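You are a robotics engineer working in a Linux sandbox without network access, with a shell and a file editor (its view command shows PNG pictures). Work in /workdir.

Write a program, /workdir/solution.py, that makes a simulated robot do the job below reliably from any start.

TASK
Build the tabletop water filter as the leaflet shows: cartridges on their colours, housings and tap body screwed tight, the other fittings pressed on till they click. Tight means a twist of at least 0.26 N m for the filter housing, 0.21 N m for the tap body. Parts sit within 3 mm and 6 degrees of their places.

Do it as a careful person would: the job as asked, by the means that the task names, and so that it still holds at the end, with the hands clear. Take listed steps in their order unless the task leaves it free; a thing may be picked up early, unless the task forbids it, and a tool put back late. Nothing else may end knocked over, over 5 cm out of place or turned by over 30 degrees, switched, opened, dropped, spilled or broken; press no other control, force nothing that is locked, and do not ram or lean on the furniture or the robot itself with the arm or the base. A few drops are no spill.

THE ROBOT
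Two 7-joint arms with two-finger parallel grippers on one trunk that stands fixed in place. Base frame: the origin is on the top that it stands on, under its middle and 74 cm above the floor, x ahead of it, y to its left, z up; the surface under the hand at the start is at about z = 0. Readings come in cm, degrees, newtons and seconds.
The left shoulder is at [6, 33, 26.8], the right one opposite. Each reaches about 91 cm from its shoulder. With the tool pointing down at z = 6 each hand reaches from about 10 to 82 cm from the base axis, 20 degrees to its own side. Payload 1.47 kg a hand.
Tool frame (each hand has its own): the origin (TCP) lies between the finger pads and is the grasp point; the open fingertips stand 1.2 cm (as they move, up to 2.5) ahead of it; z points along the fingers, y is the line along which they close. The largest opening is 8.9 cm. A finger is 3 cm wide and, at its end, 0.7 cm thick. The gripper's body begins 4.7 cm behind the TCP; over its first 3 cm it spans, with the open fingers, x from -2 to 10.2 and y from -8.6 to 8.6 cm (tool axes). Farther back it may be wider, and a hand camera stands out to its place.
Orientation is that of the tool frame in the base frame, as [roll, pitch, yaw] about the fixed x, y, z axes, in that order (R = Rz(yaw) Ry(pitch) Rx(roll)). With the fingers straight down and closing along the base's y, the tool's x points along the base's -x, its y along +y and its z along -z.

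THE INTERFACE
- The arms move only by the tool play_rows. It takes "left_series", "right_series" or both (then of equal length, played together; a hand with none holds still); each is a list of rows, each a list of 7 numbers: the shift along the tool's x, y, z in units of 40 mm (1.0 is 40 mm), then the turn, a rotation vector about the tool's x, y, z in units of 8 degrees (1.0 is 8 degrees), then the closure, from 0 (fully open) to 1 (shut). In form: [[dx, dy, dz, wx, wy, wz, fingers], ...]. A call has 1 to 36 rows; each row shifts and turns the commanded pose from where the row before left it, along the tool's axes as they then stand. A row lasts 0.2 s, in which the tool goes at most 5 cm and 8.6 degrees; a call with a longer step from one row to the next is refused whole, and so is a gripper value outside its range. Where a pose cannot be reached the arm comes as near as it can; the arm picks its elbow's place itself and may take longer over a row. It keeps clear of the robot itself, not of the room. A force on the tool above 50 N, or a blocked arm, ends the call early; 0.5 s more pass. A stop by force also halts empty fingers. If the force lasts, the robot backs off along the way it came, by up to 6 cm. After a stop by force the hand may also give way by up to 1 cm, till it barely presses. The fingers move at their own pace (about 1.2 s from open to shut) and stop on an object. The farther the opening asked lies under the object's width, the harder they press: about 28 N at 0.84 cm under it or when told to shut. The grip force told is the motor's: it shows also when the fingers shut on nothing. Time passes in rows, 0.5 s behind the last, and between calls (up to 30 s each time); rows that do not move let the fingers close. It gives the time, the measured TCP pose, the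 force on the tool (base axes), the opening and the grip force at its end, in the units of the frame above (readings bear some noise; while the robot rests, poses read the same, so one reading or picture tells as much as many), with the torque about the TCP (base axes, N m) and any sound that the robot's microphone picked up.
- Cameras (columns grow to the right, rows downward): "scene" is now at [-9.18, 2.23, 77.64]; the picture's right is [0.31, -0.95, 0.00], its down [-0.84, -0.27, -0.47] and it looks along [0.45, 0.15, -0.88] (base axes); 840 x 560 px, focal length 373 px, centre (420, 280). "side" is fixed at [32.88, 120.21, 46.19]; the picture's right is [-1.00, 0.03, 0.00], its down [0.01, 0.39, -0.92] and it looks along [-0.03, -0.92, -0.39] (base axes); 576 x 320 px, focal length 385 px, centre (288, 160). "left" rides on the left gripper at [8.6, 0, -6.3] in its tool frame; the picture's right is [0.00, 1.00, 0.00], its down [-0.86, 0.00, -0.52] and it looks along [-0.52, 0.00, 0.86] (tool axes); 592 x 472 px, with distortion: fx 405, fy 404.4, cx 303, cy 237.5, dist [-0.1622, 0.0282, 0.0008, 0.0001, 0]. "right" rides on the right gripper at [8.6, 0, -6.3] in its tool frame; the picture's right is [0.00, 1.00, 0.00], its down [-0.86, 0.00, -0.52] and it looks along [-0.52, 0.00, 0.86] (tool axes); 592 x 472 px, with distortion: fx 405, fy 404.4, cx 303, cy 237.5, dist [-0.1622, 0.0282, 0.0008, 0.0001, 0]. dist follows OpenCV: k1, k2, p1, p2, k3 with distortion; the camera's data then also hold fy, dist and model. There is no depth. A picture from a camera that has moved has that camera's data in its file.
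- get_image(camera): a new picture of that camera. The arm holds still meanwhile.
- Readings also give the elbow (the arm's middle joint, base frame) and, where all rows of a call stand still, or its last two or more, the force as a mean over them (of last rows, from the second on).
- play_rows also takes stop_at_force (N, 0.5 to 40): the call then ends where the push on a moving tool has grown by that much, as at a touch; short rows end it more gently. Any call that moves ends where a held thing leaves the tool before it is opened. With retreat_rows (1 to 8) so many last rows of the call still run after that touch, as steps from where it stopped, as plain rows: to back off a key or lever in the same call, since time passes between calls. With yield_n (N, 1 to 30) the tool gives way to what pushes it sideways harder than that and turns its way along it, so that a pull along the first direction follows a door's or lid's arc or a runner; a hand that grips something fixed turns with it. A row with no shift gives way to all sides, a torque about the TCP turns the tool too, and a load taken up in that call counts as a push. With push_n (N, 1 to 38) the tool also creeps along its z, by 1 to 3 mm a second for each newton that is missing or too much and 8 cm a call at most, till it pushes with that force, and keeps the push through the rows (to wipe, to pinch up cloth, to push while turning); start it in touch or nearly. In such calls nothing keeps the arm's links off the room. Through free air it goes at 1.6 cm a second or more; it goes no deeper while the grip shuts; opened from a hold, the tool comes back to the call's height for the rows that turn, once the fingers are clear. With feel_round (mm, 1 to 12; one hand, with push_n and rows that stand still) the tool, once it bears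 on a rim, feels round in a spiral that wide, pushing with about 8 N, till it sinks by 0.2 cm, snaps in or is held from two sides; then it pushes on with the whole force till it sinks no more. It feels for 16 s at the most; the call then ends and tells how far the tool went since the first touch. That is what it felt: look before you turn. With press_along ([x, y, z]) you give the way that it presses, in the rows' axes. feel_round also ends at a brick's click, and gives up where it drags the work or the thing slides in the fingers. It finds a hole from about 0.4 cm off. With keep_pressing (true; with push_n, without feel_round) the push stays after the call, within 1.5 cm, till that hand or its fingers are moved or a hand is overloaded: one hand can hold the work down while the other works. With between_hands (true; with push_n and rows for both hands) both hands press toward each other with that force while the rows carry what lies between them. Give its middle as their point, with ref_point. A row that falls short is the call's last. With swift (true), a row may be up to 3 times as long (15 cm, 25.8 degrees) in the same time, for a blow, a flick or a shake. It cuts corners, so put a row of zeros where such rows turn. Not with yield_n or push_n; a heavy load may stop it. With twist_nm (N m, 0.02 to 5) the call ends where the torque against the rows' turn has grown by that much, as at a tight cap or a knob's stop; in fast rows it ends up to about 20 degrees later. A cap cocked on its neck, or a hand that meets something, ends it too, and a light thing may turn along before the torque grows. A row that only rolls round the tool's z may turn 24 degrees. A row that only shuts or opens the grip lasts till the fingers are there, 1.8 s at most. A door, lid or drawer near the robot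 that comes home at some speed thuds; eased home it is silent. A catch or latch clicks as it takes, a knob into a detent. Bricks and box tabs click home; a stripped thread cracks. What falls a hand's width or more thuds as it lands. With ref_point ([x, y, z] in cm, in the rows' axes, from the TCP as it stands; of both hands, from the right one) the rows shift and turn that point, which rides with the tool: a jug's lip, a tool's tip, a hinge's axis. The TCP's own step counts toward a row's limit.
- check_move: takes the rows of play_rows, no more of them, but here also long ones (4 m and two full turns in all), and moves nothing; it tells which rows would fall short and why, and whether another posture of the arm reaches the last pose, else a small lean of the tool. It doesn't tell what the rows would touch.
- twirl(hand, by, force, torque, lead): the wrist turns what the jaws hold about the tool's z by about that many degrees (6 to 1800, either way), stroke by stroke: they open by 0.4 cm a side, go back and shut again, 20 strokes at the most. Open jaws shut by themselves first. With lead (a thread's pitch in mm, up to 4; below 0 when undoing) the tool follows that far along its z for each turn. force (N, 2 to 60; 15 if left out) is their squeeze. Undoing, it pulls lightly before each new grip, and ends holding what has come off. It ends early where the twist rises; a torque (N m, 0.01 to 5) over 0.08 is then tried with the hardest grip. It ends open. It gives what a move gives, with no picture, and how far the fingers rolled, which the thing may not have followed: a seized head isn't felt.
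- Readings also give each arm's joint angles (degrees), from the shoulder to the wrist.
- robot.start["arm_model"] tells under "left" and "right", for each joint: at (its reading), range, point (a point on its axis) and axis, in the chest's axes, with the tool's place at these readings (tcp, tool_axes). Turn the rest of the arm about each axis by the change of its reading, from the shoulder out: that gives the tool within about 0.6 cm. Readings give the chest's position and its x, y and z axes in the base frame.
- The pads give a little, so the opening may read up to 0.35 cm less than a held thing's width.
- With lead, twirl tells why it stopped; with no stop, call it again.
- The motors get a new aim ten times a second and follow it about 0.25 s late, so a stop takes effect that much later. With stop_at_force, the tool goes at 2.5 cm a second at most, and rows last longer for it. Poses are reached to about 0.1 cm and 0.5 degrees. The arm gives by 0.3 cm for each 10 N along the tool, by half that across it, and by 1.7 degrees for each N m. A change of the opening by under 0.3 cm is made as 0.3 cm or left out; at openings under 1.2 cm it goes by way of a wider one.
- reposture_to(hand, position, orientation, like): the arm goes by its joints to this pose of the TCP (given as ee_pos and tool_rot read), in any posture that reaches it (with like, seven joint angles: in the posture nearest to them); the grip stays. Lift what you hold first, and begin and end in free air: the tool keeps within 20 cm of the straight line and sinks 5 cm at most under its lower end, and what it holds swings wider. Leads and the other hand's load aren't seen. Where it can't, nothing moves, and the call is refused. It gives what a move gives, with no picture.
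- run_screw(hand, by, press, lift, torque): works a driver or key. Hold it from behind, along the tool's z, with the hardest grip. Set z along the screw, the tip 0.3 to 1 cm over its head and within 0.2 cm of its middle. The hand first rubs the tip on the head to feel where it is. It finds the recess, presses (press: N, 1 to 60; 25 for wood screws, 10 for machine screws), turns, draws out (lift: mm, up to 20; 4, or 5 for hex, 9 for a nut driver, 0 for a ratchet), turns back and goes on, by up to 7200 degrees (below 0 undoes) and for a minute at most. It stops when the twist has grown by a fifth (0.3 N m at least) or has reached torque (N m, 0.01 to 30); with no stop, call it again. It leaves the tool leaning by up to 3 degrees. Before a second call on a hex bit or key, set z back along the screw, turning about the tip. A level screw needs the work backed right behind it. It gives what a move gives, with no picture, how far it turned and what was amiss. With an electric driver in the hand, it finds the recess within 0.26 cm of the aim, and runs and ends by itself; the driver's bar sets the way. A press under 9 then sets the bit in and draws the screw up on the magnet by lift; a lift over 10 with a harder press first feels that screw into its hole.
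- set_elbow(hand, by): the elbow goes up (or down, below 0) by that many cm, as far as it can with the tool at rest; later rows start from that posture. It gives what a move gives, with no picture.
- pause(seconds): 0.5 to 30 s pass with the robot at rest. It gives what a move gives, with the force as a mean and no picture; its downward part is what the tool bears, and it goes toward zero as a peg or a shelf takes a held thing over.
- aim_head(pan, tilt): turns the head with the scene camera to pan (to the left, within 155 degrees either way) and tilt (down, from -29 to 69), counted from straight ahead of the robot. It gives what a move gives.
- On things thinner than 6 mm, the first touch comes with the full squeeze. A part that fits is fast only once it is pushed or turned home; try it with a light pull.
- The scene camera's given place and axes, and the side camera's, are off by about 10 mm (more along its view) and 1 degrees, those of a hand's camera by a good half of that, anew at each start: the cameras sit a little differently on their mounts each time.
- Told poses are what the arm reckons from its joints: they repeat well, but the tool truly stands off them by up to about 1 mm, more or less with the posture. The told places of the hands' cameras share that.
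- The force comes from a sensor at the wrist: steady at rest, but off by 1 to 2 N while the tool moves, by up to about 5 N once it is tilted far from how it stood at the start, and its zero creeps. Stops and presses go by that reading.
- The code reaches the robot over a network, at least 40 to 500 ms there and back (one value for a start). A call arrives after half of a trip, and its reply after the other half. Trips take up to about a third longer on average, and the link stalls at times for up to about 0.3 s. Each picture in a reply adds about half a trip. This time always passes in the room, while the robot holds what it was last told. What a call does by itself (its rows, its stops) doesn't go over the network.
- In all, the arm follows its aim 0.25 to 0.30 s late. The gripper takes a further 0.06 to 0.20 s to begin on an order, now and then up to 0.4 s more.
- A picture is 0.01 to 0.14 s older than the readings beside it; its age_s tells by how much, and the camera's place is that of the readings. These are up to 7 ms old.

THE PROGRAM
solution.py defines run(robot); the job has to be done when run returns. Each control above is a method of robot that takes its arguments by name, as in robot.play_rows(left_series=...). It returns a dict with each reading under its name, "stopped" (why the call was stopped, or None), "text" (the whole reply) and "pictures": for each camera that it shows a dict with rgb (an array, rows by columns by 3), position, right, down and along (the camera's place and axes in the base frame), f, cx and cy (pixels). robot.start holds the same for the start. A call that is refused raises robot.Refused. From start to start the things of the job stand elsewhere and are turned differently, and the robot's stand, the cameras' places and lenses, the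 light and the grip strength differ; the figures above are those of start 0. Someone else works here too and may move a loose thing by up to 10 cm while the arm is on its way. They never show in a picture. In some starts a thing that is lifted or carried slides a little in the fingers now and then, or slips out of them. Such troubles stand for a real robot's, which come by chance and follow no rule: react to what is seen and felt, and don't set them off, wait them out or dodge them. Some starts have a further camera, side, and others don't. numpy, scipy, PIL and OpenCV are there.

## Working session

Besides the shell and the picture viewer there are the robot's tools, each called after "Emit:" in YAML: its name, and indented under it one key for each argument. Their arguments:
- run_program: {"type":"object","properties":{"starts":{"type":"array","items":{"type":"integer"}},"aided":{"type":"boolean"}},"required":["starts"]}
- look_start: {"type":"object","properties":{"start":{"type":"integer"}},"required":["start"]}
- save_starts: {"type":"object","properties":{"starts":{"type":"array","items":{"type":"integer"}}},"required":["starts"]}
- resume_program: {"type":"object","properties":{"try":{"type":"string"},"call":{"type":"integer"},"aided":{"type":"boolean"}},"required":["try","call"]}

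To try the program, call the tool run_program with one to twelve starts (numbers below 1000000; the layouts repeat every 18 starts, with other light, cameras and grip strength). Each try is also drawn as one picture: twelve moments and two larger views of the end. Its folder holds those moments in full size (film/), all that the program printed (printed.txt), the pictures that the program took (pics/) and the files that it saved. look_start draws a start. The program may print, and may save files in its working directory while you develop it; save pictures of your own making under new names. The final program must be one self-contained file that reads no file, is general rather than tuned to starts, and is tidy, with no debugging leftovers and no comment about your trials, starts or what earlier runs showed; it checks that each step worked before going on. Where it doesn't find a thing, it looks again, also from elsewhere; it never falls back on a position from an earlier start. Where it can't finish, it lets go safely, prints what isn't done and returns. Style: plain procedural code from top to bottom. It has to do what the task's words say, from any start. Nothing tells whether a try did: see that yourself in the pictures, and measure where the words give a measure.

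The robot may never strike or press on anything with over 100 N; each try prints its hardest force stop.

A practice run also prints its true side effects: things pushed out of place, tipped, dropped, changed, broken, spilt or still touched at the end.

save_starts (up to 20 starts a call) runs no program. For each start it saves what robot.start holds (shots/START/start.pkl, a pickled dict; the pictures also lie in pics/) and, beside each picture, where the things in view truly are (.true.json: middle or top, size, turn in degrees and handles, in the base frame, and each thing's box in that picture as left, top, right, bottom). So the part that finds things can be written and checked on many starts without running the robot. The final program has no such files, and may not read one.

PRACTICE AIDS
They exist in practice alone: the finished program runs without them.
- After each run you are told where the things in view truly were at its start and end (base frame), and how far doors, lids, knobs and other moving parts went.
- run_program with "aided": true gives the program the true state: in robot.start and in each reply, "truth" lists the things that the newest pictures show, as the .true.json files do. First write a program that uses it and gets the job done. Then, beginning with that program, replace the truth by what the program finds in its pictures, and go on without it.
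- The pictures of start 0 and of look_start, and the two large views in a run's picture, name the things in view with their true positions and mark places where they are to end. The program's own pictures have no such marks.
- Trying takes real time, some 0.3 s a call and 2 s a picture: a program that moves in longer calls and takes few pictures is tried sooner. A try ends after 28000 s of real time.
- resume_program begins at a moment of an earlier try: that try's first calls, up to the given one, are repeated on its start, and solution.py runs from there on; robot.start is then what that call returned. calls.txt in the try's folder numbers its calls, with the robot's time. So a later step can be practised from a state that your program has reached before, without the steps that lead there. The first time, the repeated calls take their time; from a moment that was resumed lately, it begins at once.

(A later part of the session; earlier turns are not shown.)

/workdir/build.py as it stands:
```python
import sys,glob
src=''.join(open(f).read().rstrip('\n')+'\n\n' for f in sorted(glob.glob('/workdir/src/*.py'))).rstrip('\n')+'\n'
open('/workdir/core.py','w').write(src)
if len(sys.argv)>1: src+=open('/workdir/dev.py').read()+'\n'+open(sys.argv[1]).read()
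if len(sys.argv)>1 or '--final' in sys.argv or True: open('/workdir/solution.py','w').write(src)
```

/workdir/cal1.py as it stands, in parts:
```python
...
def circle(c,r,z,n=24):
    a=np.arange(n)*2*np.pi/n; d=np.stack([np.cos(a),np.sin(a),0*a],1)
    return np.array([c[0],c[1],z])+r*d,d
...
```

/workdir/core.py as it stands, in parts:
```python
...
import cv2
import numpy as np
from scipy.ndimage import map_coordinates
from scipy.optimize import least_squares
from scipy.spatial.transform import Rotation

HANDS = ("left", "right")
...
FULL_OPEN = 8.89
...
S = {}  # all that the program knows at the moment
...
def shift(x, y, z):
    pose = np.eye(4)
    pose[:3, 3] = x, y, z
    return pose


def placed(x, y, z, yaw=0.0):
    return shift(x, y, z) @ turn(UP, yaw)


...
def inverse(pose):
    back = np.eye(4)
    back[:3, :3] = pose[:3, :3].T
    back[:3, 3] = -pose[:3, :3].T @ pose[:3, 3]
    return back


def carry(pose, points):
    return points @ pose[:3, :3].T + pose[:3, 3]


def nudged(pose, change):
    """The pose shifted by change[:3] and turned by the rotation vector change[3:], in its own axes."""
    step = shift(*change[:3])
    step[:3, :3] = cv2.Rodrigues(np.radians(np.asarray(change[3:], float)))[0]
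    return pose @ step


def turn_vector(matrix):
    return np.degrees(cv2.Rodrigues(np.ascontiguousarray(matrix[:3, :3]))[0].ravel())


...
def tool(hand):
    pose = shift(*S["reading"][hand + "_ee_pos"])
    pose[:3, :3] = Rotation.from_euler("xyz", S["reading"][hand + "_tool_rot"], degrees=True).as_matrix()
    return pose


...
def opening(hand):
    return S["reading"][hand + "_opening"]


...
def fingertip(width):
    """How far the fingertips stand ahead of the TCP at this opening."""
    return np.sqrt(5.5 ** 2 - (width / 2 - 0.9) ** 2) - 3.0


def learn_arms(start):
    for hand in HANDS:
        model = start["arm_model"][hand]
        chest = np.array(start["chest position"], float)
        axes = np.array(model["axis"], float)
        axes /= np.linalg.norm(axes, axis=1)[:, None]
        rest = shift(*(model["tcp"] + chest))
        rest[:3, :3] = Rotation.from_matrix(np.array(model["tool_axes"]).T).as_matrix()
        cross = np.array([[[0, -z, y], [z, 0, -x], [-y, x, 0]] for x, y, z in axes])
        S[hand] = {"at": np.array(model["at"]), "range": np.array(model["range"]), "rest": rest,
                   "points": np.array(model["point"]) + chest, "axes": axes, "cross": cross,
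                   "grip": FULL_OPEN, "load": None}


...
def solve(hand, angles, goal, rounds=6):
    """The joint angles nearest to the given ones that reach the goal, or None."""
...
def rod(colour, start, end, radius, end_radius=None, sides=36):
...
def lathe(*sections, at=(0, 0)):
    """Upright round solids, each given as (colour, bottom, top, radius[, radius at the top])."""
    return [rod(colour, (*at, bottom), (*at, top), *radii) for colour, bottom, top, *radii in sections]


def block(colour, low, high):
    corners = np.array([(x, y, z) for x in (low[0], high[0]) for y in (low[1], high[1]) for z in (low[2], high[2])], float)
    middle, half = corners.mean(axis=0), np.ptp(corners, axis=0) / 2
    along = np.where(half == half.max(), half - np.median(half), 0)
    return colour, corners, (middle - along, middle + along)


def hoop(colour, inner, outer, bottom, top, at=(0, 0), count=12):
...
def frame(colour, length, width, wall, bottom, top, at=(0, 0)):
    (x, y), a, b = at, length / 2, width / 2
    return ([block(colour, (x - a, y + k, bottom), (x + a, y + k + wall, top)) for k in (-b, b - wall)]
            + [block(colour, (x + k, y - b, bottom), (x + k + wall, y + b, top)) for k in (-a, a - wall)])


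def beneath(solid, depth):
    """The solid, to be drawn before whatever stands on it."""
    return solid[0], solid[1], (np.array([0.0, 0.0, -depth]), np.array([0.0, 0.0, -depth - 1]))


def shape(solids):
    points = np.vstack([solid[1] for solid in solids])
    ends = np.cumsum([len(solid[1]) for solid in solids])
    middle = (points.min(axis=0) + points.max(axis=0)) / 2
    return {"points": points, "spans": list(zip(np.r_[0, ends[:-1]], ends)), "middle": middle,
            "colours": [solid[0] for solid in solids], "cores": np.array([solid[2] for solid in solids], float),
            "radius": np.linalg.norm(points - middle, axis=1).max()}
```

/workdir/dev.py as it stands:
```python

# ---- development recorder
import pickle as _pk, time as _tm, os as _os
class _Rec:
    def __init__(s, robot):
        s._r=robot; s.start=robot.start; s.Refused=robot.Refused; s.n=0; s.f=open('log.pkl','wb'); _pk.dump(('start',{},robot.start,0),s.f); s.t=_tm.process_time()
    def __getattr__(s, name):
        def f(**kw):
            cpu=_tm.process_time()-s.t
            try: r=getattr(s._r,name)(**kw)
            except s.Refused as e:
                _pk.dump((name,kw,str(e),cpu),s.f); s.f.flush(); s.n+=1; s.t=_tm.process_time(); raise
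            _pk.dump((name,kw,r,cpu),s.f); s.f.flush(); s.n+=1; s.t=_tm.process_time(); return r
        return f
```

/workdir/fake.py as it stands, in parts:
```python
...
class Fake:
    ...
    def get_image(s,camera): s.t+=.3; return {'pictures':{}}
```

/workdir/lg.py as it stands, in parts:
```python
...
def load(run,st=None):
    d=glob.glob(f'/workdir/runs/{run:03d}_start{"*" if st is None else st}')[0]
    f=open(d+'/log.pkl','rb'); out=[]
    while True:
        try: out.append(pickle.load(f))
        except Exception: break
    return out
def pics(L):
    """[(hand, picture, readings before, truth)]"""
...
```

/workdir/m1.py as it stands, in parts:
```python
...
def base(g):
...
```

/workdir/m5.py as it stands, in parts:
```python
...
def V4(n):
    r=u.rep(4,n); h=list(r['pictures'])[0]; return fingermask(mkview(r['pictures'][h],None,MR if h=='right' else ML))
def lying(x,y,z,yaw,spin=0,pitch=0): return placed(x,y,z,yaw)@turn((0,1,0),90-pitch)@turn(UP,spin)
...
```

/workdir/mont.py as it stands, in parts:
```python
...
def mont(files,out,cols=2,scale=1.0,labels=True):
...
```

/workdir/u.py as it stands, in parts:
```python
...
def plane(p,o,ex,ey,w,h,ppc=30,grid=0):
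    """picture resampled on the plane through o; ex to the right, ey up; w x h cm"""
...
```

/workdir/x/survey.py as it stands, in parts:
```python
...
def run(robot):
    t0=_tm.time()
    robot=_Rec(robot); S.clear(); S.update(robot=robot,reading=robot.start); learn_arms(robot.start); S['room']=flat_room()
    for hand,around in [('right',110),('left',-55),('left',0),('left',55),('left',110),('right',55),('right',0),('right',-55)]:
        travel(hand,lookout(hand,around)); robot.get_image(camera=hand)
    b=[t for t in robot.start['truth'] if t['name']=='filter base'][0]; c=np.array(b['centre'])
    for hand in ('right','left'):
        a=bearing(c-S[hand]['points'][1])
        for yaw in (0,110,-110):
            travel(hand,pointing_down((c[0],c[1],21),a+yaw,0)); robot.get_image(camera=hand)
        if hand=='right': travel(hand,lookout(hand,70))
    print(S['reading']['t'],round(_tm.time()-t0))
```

View /workdir/v/a.png

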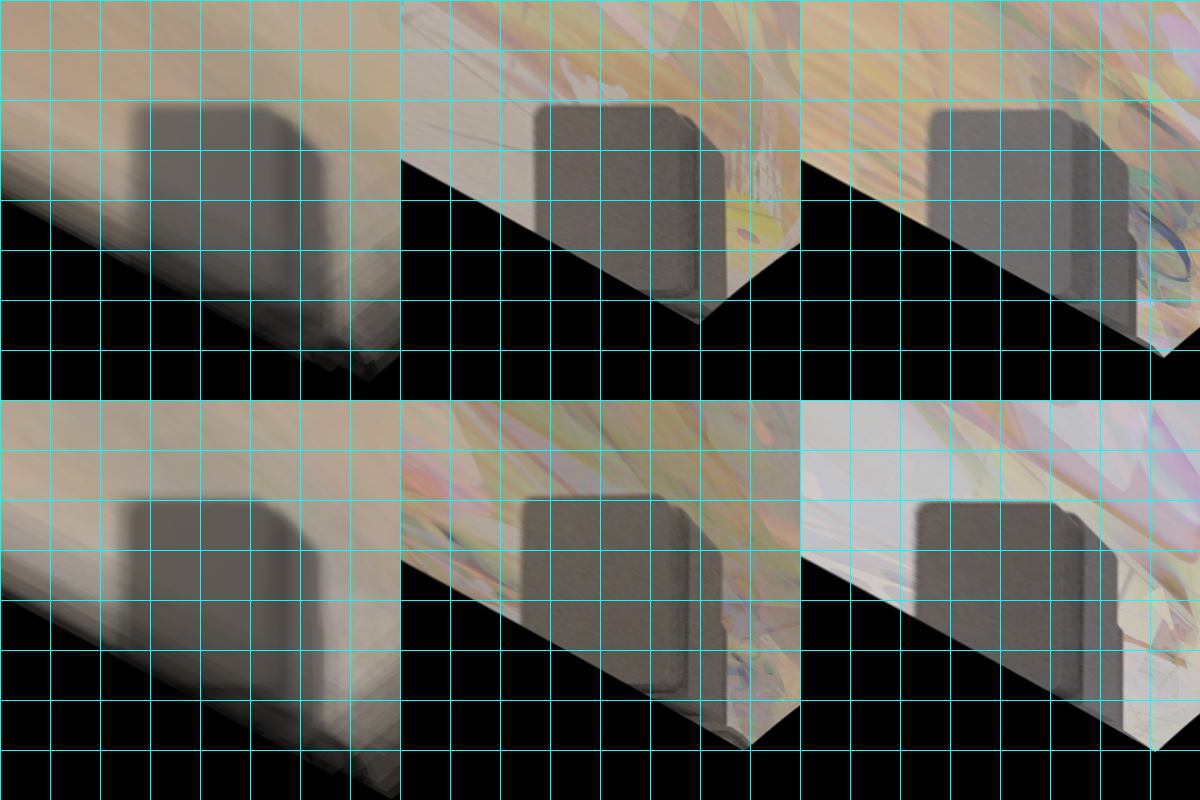

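```bash
cd /workdir && cat >> src/40_shapes.py <<'EOF'


def cartridge_shape(colour, pleats):
    return shape(lathe(("hole", -0.01, 0, 0.65), (colour, 0, 1.4, 1.9), (pleats, 1.4, 7.6, 1.8),
                       (colour, 7.6, 9.2, 1.9), ("hole", 9.2, 9.21, 0.65)))


def elbow_shape(colour):
    return shape(lathe(("hole", -0.01, 0, 0.55), (colour, 0, 3.1, 0.9), (colour, 3.1, 3.4, 0.9, 0.65))
                 + [rod(colour, (0, -0.6, 2.5), (0, -1.9, 2.5), 0.7), rod("white", (0, -1.9, 2.5), (0, -2.2, 2.5), 0.6)])


def spout_shape():
    bend = [(3.35 - 3.35 * np.cos(a), 0, 6.85 + 3.35 * np.sin(a)) for a in np.radians(np.arange(0, 181, 15))]
    path = [(0, 0, 2.6)] + bend + [(6.7, 0, 6.15)]
    return shape(lathe(("chrome", 0, 2.2, 0.95), ("chrome", 2.2, 2.6, 0.95, 0.6))
                 + [rod("chrome", a, b, 0.6, sides=16) for a, b in zip(path, path[1:])]
                 + lathe(("black", 5.1, 6.15, 0.65), at=(6.7, 0)))


TOP = 3.8  # height of the base's deck
SOCKETS = {"yellow": (-11.9, 3.3), "black": (-3.4, 3.3), "green": (5.1, 3.3)}
STUBS = {"red": (-13.9, -4.2), "orange": (-9.4, -4.2), "grey": (-4.4, -4.2), "blue": (0.6, -4.2), "pink": (12.93, 3.3)}
STUD, WELL_FRAME = (5.6, -4.2), (12.3, -4.02)


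def base_shape():
    solids = [beneath(block("deck", (-16.5, -7.5, 0), (16.5, 7.5, TOP - 0.05)), 200)]
    for colour, at in STUBS.items():
        solids += [beneath(lathe((colour, TOP, TOP + 0.02, 1.19), at=at)[0], 100)]
        solids += lathe(("white", TOP, TOP + 1.2, 0.5), ("white", TOP + 1.2, TOP + 1.32, 0.5, 0.4), at=at)
    for colour, (x, y) in SOCKETS.items():
        solids += [beneath(block(colour, (x - 2.98, -0.94, TOP), (x + 2.98, 0.14, TOP + 0.02)), 100),
                   beneath(lathe((colour, TOP, TOP + 0.05, 2.1), at=(x, y))[0], 100)]
        solids += hoop("white", 2.1, 2.34, TOP, TOP + 1.3, (x, y))
        solids += lathe((colour, TOP, TOP + 2.15, 0.6), (colour, TOP + 2.15, TOP + 2.35, 0.6, 0.4), at=(x, y))
    return shape(solids + lathe(("yellow", TOP, TOP + 1.55, 0.58), at=STUD)
                 + frame("deck", 7.4, 6.4, 0.3, TOP, TOP + 0.5, WELL_FRAME))


def finger_shape(width):
    tip, solids = fingertip(width) - 0.2, []
    for side in (-1, 1):
        for back, thick, ahead in ((3.8, 0.7, 0), (7.0, 1.2, 2.0), (9.0, 3.5, 4.5)):
            inner, outer = sorted((side * width / 2, side * (width / 2 + thick)))
            solids.append(block("finger", (-1.5, inner, tip - back), (1.5, outer, tip - ahead)))
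    return shape(solids)


SHAPES = {
    "base": base_shape(),
    "ring": shape(hoop("red", 2.49, 2.8, 0, 0.42, count=24)),
    "yellow cartridge": cartridge_shape("yellow", "pleats"),
    "black cartridge": cartridge_shape("black", "black"),
    "green cartridge": cartridge_shape("green", "pleats"),
    "housing": shape(lathe(("blue", 0, 1.35, 2.78), ("clear", 1.35, 7.3, 2.7), ("blue", 7.3, 9.65, 2.8),
                           ("blue", 9.65, 10.2, 2.8, 2.1))),
    "drip well": shape(frame("grey", 6.6, 5.6, 0.3, 0, 1.7) + frame("rim", 6.55, 5.55, 0.25, 1.7, 1.78)
                       + [beneath(block("grey", (-3.3, -2.8, 0), (3.3, 2.8, 0.2)), 50)]),
    "tap washer": shape(lathe(("black", 0, 0.6, 1.9), ("hole", 0.6, 0.61, 0.68))),
    "mineral cartridge": shape(lathe(("hole", -0.01, 0, 0.52), ("pink", 0, 2.4, 1.6), ("white", 2.4, 6.4, 1.61),
                                     ("pink", 6.4, 7.8, 1.6), ("pink", 7.8, 8.4, 1.6, 1.07))),
    "drip grid": shape([beneath(block("black", (-2.9, -2.4, 0), (2.9, 2.4, 1.2)), 50)]
                       + lathe(("black", 1.2, 2.55, 0.65), ("rim", 2.55, 2.56, 0.6), at=(2.1, 0))
                       + [beneath(block("hole", (x - 0.15, -2.0, 1.19), (x + 0.15, 2.0, 1.2)), 25)
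                          for x in np.arange(-2.35, 2.4, 0.67)]),
    "tap body": shape(lathe(("hole", -0.01, 0, 0.7), ("chrome", 0, 4.6, 1.4), ("chrome", 4.6, 5.0, 1.4, 1.0),
                            ("yellow", 5.0, 6.3, 0.5))),
    "flow knob": shape(lathe(("hole", -0.01, 0, 0.52), ("blue", 0, 2.0, 1.4), ("blue", 2.0, 2.2, 1.4, 1.15))),
    "gauge": shape(lathe(("hole", -0.01, 0, 0.52), ("yellow", 0, 1.8, 0.88), ("chrome", 1.8, 3.38, 2.0),
                         ("white", 3.38, 3.4, 1.88))),
    "orange elbow": elbow_shape("orange"),
    "red elbow": elbow_shape("red"),
    "spout": spout_shape(),
}
EOF
cat > src/50_see.py <<'EOF'

# ---------------------------------------------------------------- seeing

WIDTH, HEIGHT = 720, 560  # of a picture without its distortion
MOUNT = np.array([[0, -0.8558, -0.5173, 8.62], [1, 0, 0, 0], [0, -0.5173, 0.8558, -6.35], [0, 0, 0, 1]])

COLOURS = {  # hue, saturation, its spread along and across, brightness, its spread as a logarithm
    "red": (1, 0.62, 0.16, 0.06, 0.50, 0.6), "orange": (24, 0.80, 0.10, 0.05, 0.58, 0.6),
    "yellow": (43, 0.78, 0.14, 0.06, 0.52, 0.7), "green": (141, 0.54, 0.14, 0.07, 0.35, 0.8),
    "blue": (220, 0.65, 0.14, 0.06, 0.42, 0.8), "pink": (-21, 0.44, 0.09, 0.05, 0.52, 0.6),
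    "wood": (31, 0.46, 0.10, 0.04, 0.48, 0.5), "tray": (214, 0.14, 0.045, 0.035, 0.32, 0.4),
    "black": (20, 0.05, 0.14, 0.10, 0.12, 0.55), "grey": (20, 0.01, 0.06, 0.04, 0.33, 0.35),
    "white": (30, 0.04, 0.08, 0.05, 0.74, 0.28)}
CONTRAST = {"black": -1, "hole": -1, "finger": -1, "white": 1, "rim": 1}  # darker or lighter than what is beside it


def colour_shares(pixels):
    """For pixels (..., 3), the chance of each of COLOURS (..., 11)."""
    red, green, blue = np.moveaxis(np.asarray(pixels, np.float32), -1, 0)[..., None]
    value = np.maximum(np.maximum(red, green), blue) + 3
    a, b = (red - (green + blue) / 2) / value, (green - blue) * 0.866 / value
    stretch = (value - 3 - np.minimum(np.minimum(red, green), blue)) / value / (np.hypot(a, b) + 1e-6)
    a, b = a * stretch, b * stretch
    hue, saturation, along, across, light, spread = np.array(list(COLOURS.values()), np.float32).T
    cos, sin = np.cos(np.radians(hue)), np.sin(np.radians(hue))
    miss = (((a * cos + b * sin - saturation) / along) ** 2 + ((b * cos - a * sin) / across) ** 2
            + ((np.log(value / 255) - np.log(light)) / spread) ** 2)
    chance = (1 + miss / 8) ** -4
    return chance / (chance.sum(axis=-1, keepdims=True) + 0.02)


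def make_view(hand, picture):
    lens = np.array([[picture["f"], 0, picture["cx"]], [0, picture["fy"], picture["cy"]], [0, 0, 1]])
    pinhole = np.array([[picture["f"], 0, WIDTH / 2], [0, picture["f"], HEIGHT / 2], [0, 0, 1]])
    x, y = cv2.initUndistortRectifyMap(lens, np.array(picture["dist"]), None, pinhole, (WIDTH, HEIGHT), cv2.CV_32FC1)
    rows, columns = picture["rgb"].shape[:2]
    image = cv2.GaussianBlur(cv2.remap(picture["rgb"], x, y, cv2.INTER_CUBIC, borderMode=cv2.BORDER_REPLICATE), (0, 0), 0.6)
    return {"hand": hand, "tool": tool(hand), "opening": opening(hand), "focal": picture["f"], "image": image,
            "filled": (x > 3) & (x < columns - 4) & (y > 3) & (y < rows - 4)}


def look(hand):
    view = make_view(hand, S["robot"].get_image(camera=hand)["pictures"][hand])
    S["views"] = S["views"][-15:] + [view]
    return view


def camera(view):
    return view["tool"] @ S[view["hand"]]["mount"]


def before(view, pose):
    """The pose in the camera's own frame."""
    return inverse(camera(view)) @ pose


def project(view, seen, points):
    """The pixels of a thing's points, given the thing's pose in the camera's frame."""
    points = carry(seen, points)
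    return points[..., :2] / np.maximum(points[..., 2:], 0.5) * view["focal"] + (WIDTH / 2, HEIGHT / 2)


def on_level(view, pixels, height):
    """Where the pixels' rays meet a level plane."""
    eye = camera(view)
    rays = np.c_[(pixels - (WIDTH / 2, HEIGHT / 2)) / view["focal"], np.ones(len(pixels))] @ eye[:3, :3].T
    return eye[:3, 3] + rays * ((height - eye[2, 3]) / np.minimum(rays[:, 2:], -1e-3))


def pick(image, pixels):
    spots = np.round(pixels).astype(int)
    return image[np.clip(spots[..., 1], 0, image.shape[0] - 1), np.clip(spots[..., 0], 0, image.shape[1] - 1)]


def middle(form, pose):
    return carry(pose, form["middle"])


def in_sight(view, form, pose):
    seen = before(view, pose)
    depth = middle(form, seen)[2]
    off = np.abs(project(view, seen, form["middle"]) - (WIDTH / 2, HEIGHT / 2)) - (WIDTH / 2, HEIGHT / 2)
    return depth > 2 and off.max() < form["radius"] * view["focal"] / depth


def paint(mask, view, form, seen, value):
    pixels = np.clip(project(view, seen, form["points"]), -3000, 3000).astype(np.int32)
    for first, last in form["spans"]:
        cv2.fillConvexPoly(mask, cv2.convexHull(pixels[first:last]), value)


def open_part(view, hiders=(), fingers=True):
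    """The pixels that show neither the fingers nor any of the hiders (shape, pose)."""
    hidden = np.zeros((HEIGHT, WIDTH), np.uint8)
    if fingers:
        paint(hidden, view, finger_shape(view["opening"]), inverse(S[view["hand"]]["mount"]), 1)
        hidden = cv2.dilate(hidden, np.ones((S[view["hand"]]["finger margin"],) * 2, np.uint8))
    for form, pose in hiders:
        if in_sight(view, form, pose):
            paint(hidden, view, form, before(view, pose), 1)
    return view["filled"] & (cv2.dilate(hidden, np.ones((5, 5), np.uint8)) == 0)


def outline(view, form, seen, most=300):
    """Points on a shape's visible edges, their outward normals in the picture and the colours inside of them."""
    pixels = np.clip(project(view, seen, form["points"]), -3000, 3000).astype(np.float32)
    eye, start, run = inverse(seen)[:3, 3], form["cores"][:, 0], form["cores"][:, 1] - form["cores"][:, 0]
    part = np.clip(((eye - start) * run).sum(axis=1) / ((run ** 2).sum(axis=1) + 1e-9), 0.002, 0.998)
    distance = np.linalg.norm(start + part[:, None] * run - eye, axis=1)
    labels, sides = np.zeros((HEIGHT, WIDTH), np.uint8), []
    for k in np.argsort(-distance):
        first, last = form["spans"][k]
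        hull = cv2.convexHull(pixels[first:last], returnPoints=False).ravel() + first
        cv2.fillConvexPoly(labels, (pixels[hull] * 16).astype(np.int32), int(k + 1), shift=4)
        sides.append((hull, np.append(hull[1:], hull[0]), np.full(len(hull), k)))
    tail, head, solid = np.hstack(sides)
    step = pixels[head] - pixels[tail]
    length = np.linalg.norm(step, axis=1) + 1e-6
    total = np.cumsum(length)
    along = np.arange(0, total[-1], max(1.5, total[-1] / 12 / most))
    side = np.searchsorted(total, along)
    part = (1 - (total[side] - along) / length[side])[:, None]
    normals = step[side, ::-1] * (1, -1) / length[side, None]
    spots, solid = pixels[tail[side]] + part * step[side], solid[side]
    colours = np.array([""] + form["colours"])
    inner, outer = pick(labels, spots - 1.4 * normals), pick(labels, spots + 1.8 * normals)
    keep = np.flatnonzero((inner == solid + 1) & (colours[inner] != colours[outer]) & (colours[inner] != "deck")
                          & (np.r_[np.inf, distance][outer] > distance[solid]) & pick(view["filled"], spots))
    keep = keep[np.linspace(0, len(keep) - 1, min(most, len(keep))).astype(int)]
    points = form["points"][tail[side]] * (1 - part) + form["points"][head[side]] * part
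    return points[keep], normals[keep], colours[inner[keep]]


def edges(view, spots, normals, colours, reach):
    """Along each normal: where edges lie and how well each suits the colour inside of it."""
    steps = np.arange(-reach - 2, reach + 2.5)
    lines = (spots[:, None] + steps[:, None] * normals[:, None]).astype(np.float32)
    beside = (normals[:, None, ::-1] * (0.8, -0.8)).astype(np.float32)
    samples = sum(cv2.remap(view["image"], lines + k * beside, None, cv2.INTER_LINEAR).astype(np.float32)
                  for k in (-1, 1)) * (0.5 / S[view["hand"]]["white"])
    slope = np.linalg.norm(samples[:, 2:] - samples[:, :-2], axis=2)
    left, peak, right = slope[:, :-2], slope[:, 1:-1], slope[:, 2:]
    offsets = steps[2:-2] + np.clip(0.5 * (left - right) / np.minimum(left - 2 * peak + right, -1e-6), -0.5, 0.5)
    light = samples.mean(axis=2)
    sharp = (peak / (light[:, 2:-2] + 30) / 0.16) ** 2
    contrast = np.array([CONTRAST.get(colour, 0) for colour in colours])[:, None]
    suits = np.where(contrast * (light[:, :-4] - light[:, 4:]) < 0, 0.1, 1.0)
    for k, colour in enumerate(list(COLOURS)[:6]):
        rows = colours == colour
        if rows.any():
            share = colour_shares(samples[rows])[..., k]
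            suits[rows] = np.clip(0.25 + 2 * (share[:, :-4] - share[:, 4:]), 0.1, 1)
    return offsets, ((peak >= left) & (peak > right)) * suits * sharp / (1 + sharp)


def align(items, slack, reaches):
    """Finds the changes that lay shapes on the pictures' edges.

    An item is (view, mask, shape, a function from the changes to the shape's pose in the camera's frame).
    Returns the changes, their spread, and for each item how many points were seen and how many lie on an edge.
    """
    change, stiffness = np.zeros(len(slack)), np.diag(np.asarray(slack, float) ** -2)
    spread, tally = np.array(slack, float), np.zeros((len(items), 2))
    for reach in reaches:
        found = []
        for k, (view, mask, form, seen) in enumerate(items):
            points, normals, colours = outline(view, form, seen(change), 500 if form["radius"] > 10 else 250)
            spots = project(view, seen(change), points)
            keep = pick(mask, spots)
            if keep.sum() > 5:
                points, normals, spots = points[keep], normals[keep], spots[keep]
                moves = [((project(view, seen(change + 1e-3 * step), points) - spots) * normals).sum(axis=1) / 1e-3
                         for step in np.eye(len(slack))]
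                found.append((np.array(moves).T, *edges(view, spots, normals, colours[keep], reach), np.full(len(spots), k)))
        if not found:
            break
        moves, offsets, strengths, owner = (np.concatenate(column) for column in zip(*found))
        step = np.zeros(len(slack))
        for blur in np.geomspace(reach * 0.6, max(0.7, reach * 0.2), 7):
            pull = strengths * np.exp(-0.5 * ((offsets - (moves @ step)[:, None]) / blur) ** 2)
            total = pull.sum(axis=1)
            weighted = moves.T * (total / (total + 0.2) / blur ** 2 / 8)
            aim = (pull * offsets).sum(axis=1) / (total + 1e-9)
            step = np.linalg.solve(weighted @ moves + stiffness, weighted @ aim - stiffness @ change)
        change = change + step
        spread = np.sqrt(np.diag(np.linalg.inv(weighted @ moves + stiffness)))
        support = (strengths * np.exp(-0.5 * (offsets - (moves @ step)[:, None]) ** 2 / 1.2 ** 2)).max(axis=1)
        tally = np.array([np.bincount(owner, weights, len(items)) for weights in (None, support)]).T
    return change, spread, tally


def refine(sights, form, pose, axes, slack, reaches=(8, 4, 2)):
    """Fits one thing to the (view, mask) sights; slack is its freedom along and about the given axes.

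    Returns the pose, the share of its outline that lies on edges, and the spread of the result.
    """
    def changed(change):
        return nudged(axes, change) @ inverse(axes) @ pose

    items = [(view, mask, form, lambda change, back=inverse(camera(view)): back @ changed(change)) for view, mask in sights]
    change, spread, tally = align(items, slack, reaches)
    return changed(change), tally[:, 1].sum() / (tally[:, 0].sum() + 15), spread


def calibrate(hand, views, base):
    """Finds how the camera sits on the hand, from pictures of the base and of the fingers."""
    mount = S[hand]["mount"]
    items = [(view, open_part(view), SHAPES["base"],
              lambda change, view=view: inverse(view["tool"] @ nudged(mount, change[:6])) @ nudged(base, change[6:]))
             for view in views]
    change, _, tally = align(items, [0.6] * 3 + [0.6] * 3 + [0.5, 0.5, 0.05, 0.05, 0.05, 1.5], (22, 14, 8, 4, 2, 2))
    S[hand]["mount"] = nudged(mount, change[:6])
    return nudged(base, change[6:]), tally[:, 1].sum() / (tally[:, 0].sum() + 15)
EOF
sed -i 's/^from scipy.ndimage import map_coordinates$//; s/^from scipy.optimize import least_squares$//' src/10_head.py && python3 - <<'EOF'
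s=open('/workdir/src/10_head.py').read().replace('import numpy as np\n\n\n','import numpy as np\n'); open('/workdir/src/10_head.py','w').write(s)
s=open('/workdir/src/20_arm.py').read().replace('"grip": FULL_OPEN, "load": None}','"grip": FULL_OPEN, "load": None, "mount": MOUNT, "finger margin": 90, "white": np.array([1.03, 1, 0.96])}'); open('/workdir/src/20_arm.py','w').write(s)
EOF
python3 build.py x/survey.py; cat > dv.py <<'EOF'
# dev helpers on top of core
from core import *
import core,lg,pickle,time
from mont import mont
np.set_printoptions(precision=2,suppress=True,linewidth=170)
def setup(L):
    S.clear(); S.update(reading=L[0][2],views=[]); learn_arms(L[0][2]); V=[]
    for h,p,r,t in lg.pics(L):
        if h in HANDS: S['reading']=r; v=make_view(h,p); v['truth']=t; V.append(v)
    return V
def overlay(view,things,size=480,margin=25,gamma=.8,crop=True,text=None):
    Q=[project(view,before(view,p),outline(view,f,before(view,p),500)[0]) for f,p in things]; Q=np.vstack(Q+[np.zeros((0,2))])
    if crop and len(Q): lo=np.maximum(Q.min(0)-margin,0).astype(int); hi=np.minimum(Q.max(0)+margin,(WIDTH,HEIGHT)).astype(int)
    else: lo,hi=np.array([0,0]),np.array([WIDTH,HEIGHT])
    zoom=size/max(hi-lo)
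    im=cv2.resize((255*(view['image'][lo[1]:hi[1],lo[0]:hi[0],::-1]/255.)**gamma).astype(np.uint8),None,fx=zoom,fy=zoom,interpolation=cv2.INTER_CUBIC)
    for q in Q: cv2.circle(im,tuple(np.round(((q-lo+.5)*zoom-.5)*8).astype(int)),5,(0,255,0),-1,cv2.LINE_AA,3)
    im=cv2.rotate(im,cv2.ROTATE_180)
    if text: cv2.putText(im,text,(3,14),0,.5,(0,255,255),1,cv2.LINE_AA)
    return im
def tbase(L):
    t=[t for t in L[0][2]['truth'] if t['name']=='filter base'][0]; return placed(*t['centre'][:2],0,t['yaw'])
def six(p): return np.r_[p[:3,3],turn_vector(p)]
EOF
cat > t2.py <<'EOF'
from dv import *
R=[]
for st in range(12):
    L=lg.load(6,st); V=setup(L); B=[]
    for h,Vs in (('right',V[8:11]),('left',V[11:14])):
        t0=time.process_time(); b,q=calibrate(h,Vs,tbase(L)); t1=time.process_time()-t0; B.append(b)
        f=finger_shape(8.89); m=S[h]['mount']
        ch,sp,ta=align([(v,v['filled'],f,lambda c:inverse(m)@nudged(np.eye(4),c)) for v in V if v['hand']==h],[.3]*3+[.01]*3,(16,8,4,2))
        print(st,h[0],six(inverse(MOUNT)@m),six(inverse(tbase(L))@b)[[0,1,2,5]],round(q,2),'finger',ch[:3],(ta[:,1].sum()/ta[:,0].sum()).round(2),round(t1,2)); R.append(ch[:3])
print(np.mean(R,0),np.std(R,0))
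v=V[12]; mont([overlay(v,[(finger_shape(8.89),v['tool']),(SHAPES['base'],b)],1000,crop=False)],'v/a.png',1)
EOF
python3 t2.py
```

```text
0 r [-0.26  0.51  0.23  0.57 -0.28 -0.05] [-0.07  0.13 -0.   -0.21] 0.71 finger [ 0.08  0.02 -0.03] 0.55 0.12
0 l [-0.51  0.39 -0.68  0.02  0.51  0.52] [-0.1   0.19 -0.    0.23] 0.73 finger [ 0.01 -0.07 -0.03] 0.51 0.12
1 r [ 0.05  0.21  0.44 -0.2   0.19  0.15] [-0.06  0.16  0.    0.49] 0.72 finger [ 0.08  0.03 -0.02] 0.49 0.12
1 l [-0.57  0.01  0.07 -0.32  0.33  0.34] [-0.09  0.1  -0.    0.28] 0.77 finger [ 0.09 -0.02  0.  ] 0.54 0.12
2 r [ 0.44 -0.17  0.08 -0.27 -0.08 -0.16] [-0.02  0.17  0.   -0.23] 0.71 finger [ 0.09  0.04 -0.02] 0.5 0.12
2 l [-0.05 -0.46  0.98 -0.18  0.23  0.37] [-0.07  0.2   0.01 -0.68] 0.68 finger [ 0.1  -0.03 -0.01] 0.57 0.12
3 r [ 0.33  0.52  0.16  0.25  0.25 -0.26] [-0.12  0.17  0.    0.75] 0.74 finger [ 0.01  0.04 -0.04] 0.51 0.12
3 l [ 0.35 -0.03 -0.41  0.26  0.09 -0.03] [-0.12  0.25  0.01  1.  ] 0.62 finger [-0.36  0.1   0.04] 0.35 0.12
4 r [ 0.35  0.14 -0.39  0.19  0.01 -0.05] [ 0.01  0.19 -0.    0.06] 0.72 finger [ 0.03 -0.05 -0.12] 0.48 0.12
4 l [ 0.02 -0.05 -1.   -0.5   0.41  0.42] [-0.12  0.21 -0.    0.22] 0.74 finger [ 0.05  0.07 -0.01] 0.5 0.12
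5 r [ 0.16 -0.52  0.71 -0.27  0.34 -0.38] [-0.16  0.24  0.01  0.19] 0.71 finger [0.13 0.09 0.1 ] 0.48 0.12
5 l [-0.23  0.58 -0.12 -0.29  0.17  0.03] [ 0.02  0.16 -0.    0.14] 0.68 finger [ 0.11  0.03 -0.03] 0.5 0.13
6 r [-0.66 -0.28  0.17  0.02  0.27  0.24] [-0.13  0.28  0.    0.28] 0.74 finger [0.12 0.05 0.03] 0.53 0.13
6 l [ 0.52 -0.89  0.23  0.28 -0.25  0.03] [-0.13  0.25  0.01  0.02] 0.73 finger [ 0.06  0.05 -0.09] 0.53 0.13
7 r [ 0.48  0.52 -0.23 -0.1   0.08 -0.37] [-0.15  0.23 -0.    1.13] 0.71 finger [-0.18 -0.04  0.2 ] 0.38 0.13
7 l [ 0.17  0.56  0.31  0.15 -0.46 -0.33] [-0.22  0.24  0.    0.  ] 0.72 finger [ 0.07 -0.03 -0.02] 0.53 0.13
8 r [-0.15  0.76 -0.2  -0.12  0.32  0.1 ] [-0.07  0.29 -0.   -0.19] 0.72 finger [ 0.03  0.03 -0.02] 0.51 0.13
8 l [-0.34  0.52  0.67  0.45 -0.37 -0.81] [-0.1   0.27  0.02 -0.09] 0.6 finger [-0.03  0.14 -0.06] 0.54 0.13
9 r [-0.26  0.27 -0.3  -0.26 -0.11 -0.02] [-0.09  0.19 -0.    0.24] 0.67 finger [ 0.13  0.08 -0.03] 0.51 0.12
9 l [-0.32  0.29  1.6  -0.42  0.43  0.16] [-0.13  0.2   0.    0.17] 0.7 finger [ 0.1  -0.02 -0.01] 0.64 0.12
10 r [-0.37  0.26 -0.94  0.06  0.25  0.2 ] [-0.12  0.21 -0.01 -0.07] 0.74 finger [-0.04  0.05 -0.08] 0.45 0.13
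10 l [ 0.36 -0.07  0.52 -0.07 -0.03 -0.13] [-0.12  0.27  0.   -0.12] 0.79 finger [0.1  0.02 0.01] 0.51 0.14
11 r [-0.31 -0.19  0.04 -0.02 -0.75 -0.41] [-0.14  0.23  0.   -0.07] 0.7 finger [-0.22  0.1   0.16] 0.34 0.13
11 l [-0.02  0.49  0.77  0.09 -0.28 -0.15] [-0.04  0.22  0.01 -0.01] 0.72 finger [ 0.02  0.04 -0.01] 0.6 0.14
[ 0.02  0.03 -0.  ] [0.12 0.05 0.07]
```

View /workdir/v/a.png

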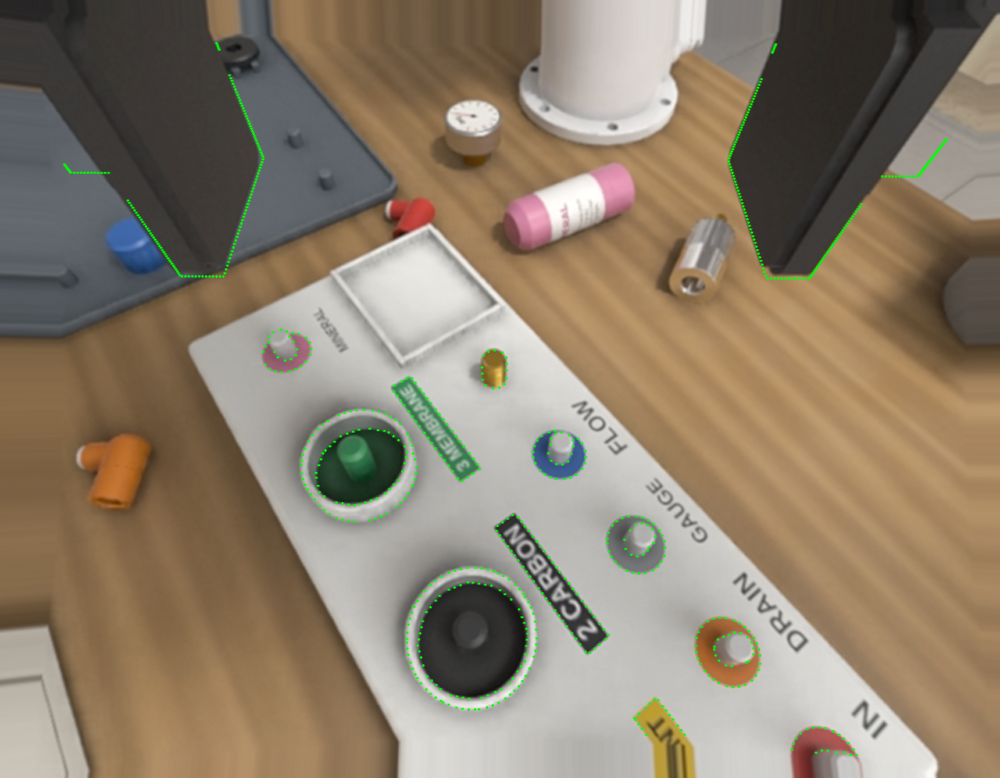

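```bash
cd /workdir && python3 - <<'EOF'
import re
s=open('src/40_shapes.py').read()
s=s.replace('block("deck", (-16.5, -7.5, 0), (16.5, 7.5, TOP - 0.05))','block("deck", (-16.4, -7.7, 0), (16.6, 7.3, TOP - 0.05))')
a=s.index('def finger_shape'); b=s.index('SHAPES = {')
s=s[:a]+'''FP=[1.45,1.45,.2,.6,0.]
def finger_shape(width):
    tip, solids = fingertip(width) - FP[2], []
    for side in (-1, 1):
        for colour, back, thick, ahead in (("finger", 3.8, FP[3], 0), ("deck", 7.0, 1.0, 1.5), ("deck", 9.0, 3.5, 4.5)):
            inner, outer = sorted((side * (width / 2+FP[4]), side * (width / 2 + thick)))
            solids.append(block(colour, (-FP[0], inner, tip - back), (FP[1], outer, tip - ahead)))
    return shape(solids)


'''+s[b:]
open('src/40_shapes.py','w').write(s)
s=open('src/50_see.py').read()
a=s.index('def calibrate')
s=s[:a]+'''def calibrate(hand, views, base):
    """Finds how the camera sits on the hand, from pictures of the fingers and of the base."""
    def moved(change):
        return nudged(np.eye(4), change[:6]) @ MOUNT

    fingers = [(view, view["filled"], finger_shape(view["opening"]), lambda change: inverse(moved(change + start)))
               for view in views]
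    bases = [(view, open_part(view), SHAPES["base"],
              lambda change, view=view: inverse(view["tool"] @ moved(change + start)) @ nudged(base, change[6:]))
             for view in views]
    start = np.zeros(12)
    start += align(fingers, [1] * 3 + [0.01] * 9, (50, 30, 16, 8, 4))[0]
    change, _, tally = align(bases + fingers, [0.3] * 3 + [0.6] * 3 + [0.6, 0.6, 0.05, 0.05, 0.05, 1.5], (16, 10, 6, 4, 4, 2, 2))
    S[hand]["mount"] = moved(change + start)
    return nudged(base, change[6:]), tally[:, 1].sum() / (tally[:, 0].sum() + 15)
'''
open('src/50_see.py','w').write(s)
EOF
python3 build.py x/survey.py; cat > t2.py <<'EOF'
from dv import *
R=[]; D={}
for st in range(12):
    L=lg.load(6,st); V=setup(L)
    for h,Vs in (('right',V[8:11]),('left',V[11:14])):
        b,q=calibrate(h,Vs,tbase(L)); D[st,h]=(Vs,b,S[h]['mount'],q)
def total(fp):
    FP[:]=fp; Q=[]
    for (st,h),(Vs,b,m,q) in D.items():
        S[h]['mount']=MOUNT; Q.append(calibrate(h,Vs,b)[1])
    return np.mean(Q)
for k,v in D.items(): print(k,six(inverse(MOUNT)@v[2]),round(v[3],2),end=' | ' if k[1]=='right' else '\n')
fp=list(FP); best=total(fp); print(best)
for rnd in range(2):
  for i in range(5):
    for d in (.04,-.04):
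        while True:
            f=list(fp); f[i]+=d; t=total(f)
            if t>best+.001: best,fp=t,f
            else: break
  print(best,fp)
EOF
time python3 t2.py
```

```text
(0, 'right') [-0.35  0.53  0.25  0.64 -0.04 -0.24] 0.69 | (0, 'left') [-0.38  0.35 -0.7  -0.08  0.2   0.54] 0.7
(1, 'right') [ 0.11  0.25  0.47 -0.09 -0.05  0.6 ] 0.68 | (1, 'left') [-0.46  0.06  0.08 -0.19  0.01  0.64] 0.74
(2, 'right') [ 0.3  -0.12  0.1  -0.15  0.3  -0.43] 0.69 | (2, 'left') [-0.11 -0.39  0.99 -0.01  0.46 -0.12] 0.66
(3, 'right') [0.33 0.46 0.17 0.14 0.19 0.02] 0.7 | (3, 'left') [ 0.15 -0.22 -0.35 -0.08  0.3   0.54] 0.61
(4, 'right') [ 0.38  0.05 -0.29  0.12 -0.02 -0.27] 0.69 | (4, 'left') [-0.04 -0.04 -0.98 -0.45  0.5   0.65] 0.72
(5, 'right') [ 0.09 -0.36  0.64 -0.01  0.42  0.02] 0.69 | (5, 'left') [-0.17  0.67 -0.09 -0.06 -0.04  0.4 ] 0.66
(6, 'right') [-0.67 -0.17  0.16  0.25  0.22  0.55] 0.71 | (6, 'left') [ 0.44 -0.91  0.3   0.33 -0.07  0.09] 0.7
(7, 'right') [ 0.44  0.64 -0.24  0.13  0.04  0.18] 0.68 | (7, 'left') [ 0.29  0.79  0.37  0.71 -0.87  0.35] 0.66
(8, 'right') [-0.2   0.73 -0.19 -0.17  0.43  0.09] 0.68 | (8, 'left') [-0.55  0.39  0.72  0.23  0.06 -0.7 ] 0.59
(9, 'right') [-0.34  0.37 -0.24  0.04 -0.    0.27] 0.64 | (9, 'left') [-0.24  0.33  1.63 -0.28  0.22  0.32] 0.68
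(10, 'right') [-0.45  0.12 -0.9  -0.18  0.44  0.2 ] 0.68 | (10, 'left') [ 0.31 -0.    0.52  0.09  0.11 -0.23] 0.75
(11, 'right') [-0.34 -0.18  0.08  0.05 -0.61 -0.81] 0.67 | (11, 'left') [-0.1   0.45  0.78  0.02 -0.07 -0.22] 0.69
0.6824430075693005
0.6824430075693005 [1.45, 1.45, 0.2, 0.6, 0.0]
0.6824430075693005 [1.45, 1.45, 0.2, 0.6, 0.0]
real	2m3.293s
user	2m1.991s
sys	0m0.378s
```

```bash
cd /workdir && cat > t3.py <<'EOF'
from dv import *
for st in (3,8,9,10):
    L=lg.load(6,st); V=setup(L); P=lg.pics(L)
    for h,ix in (('right',range(8,11)),('left',range(11,14))):
        b,q=calibrate(h,[V[i] for i in ix],tbase(L)); S[h]['finger margin']=15
        for i in ix:
            v=V[i]; p,qq,sp=refine([(v,open_part(v))],SHAPES['base'],b,b@shift(0,0,3.8),[.3,.3,.3,.01,.01,1],(8,4,2,2))
            pic=P[i][1]; cam=v['tool']@MOUNT; A=np.stack([pic['right'],pic['down'],pic['along']],1)
            print(st,h[0],round(q,2),round(qq,2),(p[:3,3]-b[:3,3]),six(inverse(b)@p)[5].round(2),'told',pic['position']-cam[:3,3],turn_vector(A@cam[:3,:3].T),P[i][2][h+'_joint angles'][6])
EOF
python3 t3.py
```

```text
3 r 0.7 0.8 [-0.01 -0.02 -0.02] -0.03 told [0.11 0.14 0.02] [ 0.05 -0.06  0.12] -14.5
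3 r 0.7 0.78 [-0.01  0.02  0.01] 0.12 told [ 0.13  0.11 -0.01] [-0.01  0.07 -0.03] -112.2
3 r 0.7 0.68 [0.02 0.   0.02] -0.2 told [ 0.13  0.09 -0.02] [-0.03  0.01  0.26] 79.8
3 l 0.61 0.69 [ 0.16  0.13 -0.04] 0.23 told [-0.09  0.04 -0.04] [-0.28  0.13  0.08] 6.5
3 l 0.61 0.83 [ 0.   -0.01 -0.02] 0.08 told [-0.01  0.02 -0.13] [0.04 0.08 0.14] 111.2
3 l 0.61 0.73 [-0.01 -0.    0.  ] -0.06 told [-0.01 -0.01 -0.13] [-0.01  0.04  0.32] -97.8
8 r 0.68 0.75 [-0.01 -0.02 -0.  ] -0.1 told [-0.16  0.02  0.01] [-0.02 -0.05  0.05] -13.6
8 r 0.68 0.75 [ 0.    0.01 -0.01] 0.05 told [-0.14  0.03 -0.  ] [-0.09  0.01 -0.13] -117.2
8 r 0.68 0.64 [0.01 0.   0.02] -0.02 told [-0.13  0.   -0.04] [-0.08 -0.06 -0.02] 83.7
8 l 0.59 0.67 [0.07 0.06 0.02] 0.11 told [-0.15  0.03 -0.07] [-0.43  0.05 -0.07] 4.0
8 l 0.59 0.76 [-0.   -0.05  0.  ] -0.02 told [-0.01 -0.03 -0.1 ] [-0.08 -0.04  0.  ] 111.8
8 l 0.59 0.69 [-0.05  0.02 -0.01] -0.16 told [-0.01 -0.05 -0.1 ] [-0.04 -0.03  0.17] -106.0
9 r 0.64 0.76 [-0.03 -0.   -0.01] 0.03 told [-0.1  -0.18  0.01] [ 0.33 -0.09  0.04] -0.6
9 r 0.64 0.69 [ 0.03  0.04 -0.02] 0.08 told [-0.1  -0.14  0.  ] [0.22 0.04 0.01] -110.8
9 r 0.64 0.59 [ 0.01 -0.03 -0.06] -0.13 told [-0.13 -0.07  0.01] [0.16 0.   0.18] 109.4
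9 l 0.68 0.65 [-0.02  0.    0.  ] -0.02 told [ 0.12  0.01 -0.15] [-0.02  0.06  0.22] -9.8
9 l 0.68 0.78 [ 0.01  0.01 -0.06] 0.11 told [ 0.02 -0.01 -0.11] [ 0.21 -0.01  0.11] 91.1
9 l 0.68 0.7 [ 0.   -0.03  0.03] -0.02 told [ 0.01 -0.06 -0.19] [0.13 0.13 0.23] -112.2
10 r 0.68 0.81 [-0.   -0.04 -0.01] -0.15 told [-0.21  0.04  0.04] [ 0.01 -0.1   0.11] -3.6
10 r 0.68 0.77 [-0.02  0.01  0.01] 0.06 told [-0.16  0.05  0.04] [-0.14  0.04 -0.13] -111.9
10 r 0.68 0.68 [0.02 0.03 0.02] -0.02 told [-0.15  0.04 -0.01] [-0.17  0.11  0.01] 104.8
10 l 0.75 0.73 [-0.01 -0.   -0.01] 0.08 told [ 0.    0.   -0.12] [-0.17 -0.05  0.04] 0.0
10 l 0.75 0.82 [0.   0.01 0.  ] 0.07 told [-0.04 -0.01 -0.17] [-0.13 -0.03  0.03] 110.3
10 l 0.75 0.75 [ 0. -0. -0.] -0.1 told [-0.01 -0.06 -0.17] [-0.13  0.03  0.25] -109.7
```

```bash
cd /workdir && cat > t3.py <<'EOF'
from dv import *
R={0:[],1:[]}; E={0:[],1:[]}
for st in range(12):
    L=lg.load(6,st); V=setup(L); P=lg.pics(L)
    for mode in (0,1):
      for h,ix in (('right',range(8,11)),('left',range(11,14))):
        S[h]['mount']=MOUNT; S[h]['finger margin']=90
        if mode:
            for i in ix:
                pic=P[i][1]; cam=np.eye(4); cam[:3,:3]=np.stack([pic['right'],pic['down'],pic['along']],1); cam[:3,3]=pic['position']; V[i]['tool']=cam@inverse(MOUNT)
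        b,q=calibrate(h,[V[i] for i in ix],tbase(L)); S[h]['finger margin']=15; R[mode].append(q)
        for i in ix:
            v=V[i]; p,qq,sp=refine([(v,open_part(v))],SHAPES['base'],b,b@shift(0,0,3.8),[.3,.3,.3,.01,.01,1],(8,4,2,2)); E[mode].append(six(inverse(b)@p)[[0,1,2,5]])
for m in R: print(np.array(R[m]),np.mean(R[m])); print(np.std(E[m],0)*10,np.abs(E[m]).max(0)*10)
np.set_printoptions(precision=6); print(P[8][1]['position'],P[8][1]['along'],P[8][2]['right_ee_pos'],P[8][2]['right_tool_rot'])
for n,k,r,c in L[20:30]: print(n,r.get('t'),r.get('right_ee_pos'),r.get('right_tool_rot'),r.get('left_ee_pos'),r.get('left_tool_rot'))
EOF
python3 t3.py
```

```text
[0.69 0.7  0.68 0.74 0.69 0.66 0.7  0.61 0.69 0.72 0.69 0.66 0.71 0.7  0.68 0.66 0.68 0.59 0.64 0.68 0.68 0.75 0.67 0.69] 0.682222077318898
[0.25 0.27 0.23 0.85] [1.32 1.58 0.82 2.28]
[0.71 0.73 0.68 0.74 0.69 0.65 0.73 0.72 0.68 0.73 0.72 0.66 0.71 0.7  0.71 0.66 0.68 0.7  0.67 0.7  0.71 0.74 0.68 0.73] 0.7021105462007945
[0.12 0.1  0.19 0.33] [0.39 0.26 0.56 1.07]
[40.6  -2.9  27.38] [-0.3896 -0.3425 -0.8549] [34.07, -8.49, 21.07] [-179.9, 0.2, 41.4]
get_image None None None None None
play_rows 37.1 [34.0, -8.47, 20.86] [-179.9, 0.0, -68.8] [-7.34, 70.64, 40.09] [-179.9, -18.2, 109.8]
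get_image None None None None None
play_rows 41.7 [19.8, -70.68, 40.0] [179.9, -17.7, -69.9] [-7.33, 70.64, 40.09] [-179.9, -18.2, 109.8]
play_rows 45.5 [19.82, -70.68, 40.0] [179.7, -17.7, -69.9] [33.94, -8.54, 21.06] [-179.7, 0.1, -56.0]
get_image None None None None None
play_rows 48.9 [19.85, -70.67, 40.0] [179.8, -17.6, -69.9] [33.94, -8.52, 21.08] [-180.0, 0.1, 53.9]
get_image None None None None None
play_rows 52.9 [19.85, -70.67, 40.0] [179.8, -17.6, -69.9] [33.95, -8.51, 20.95] [-179.8, -0.1, -165.9]
get_image None None None None None
```

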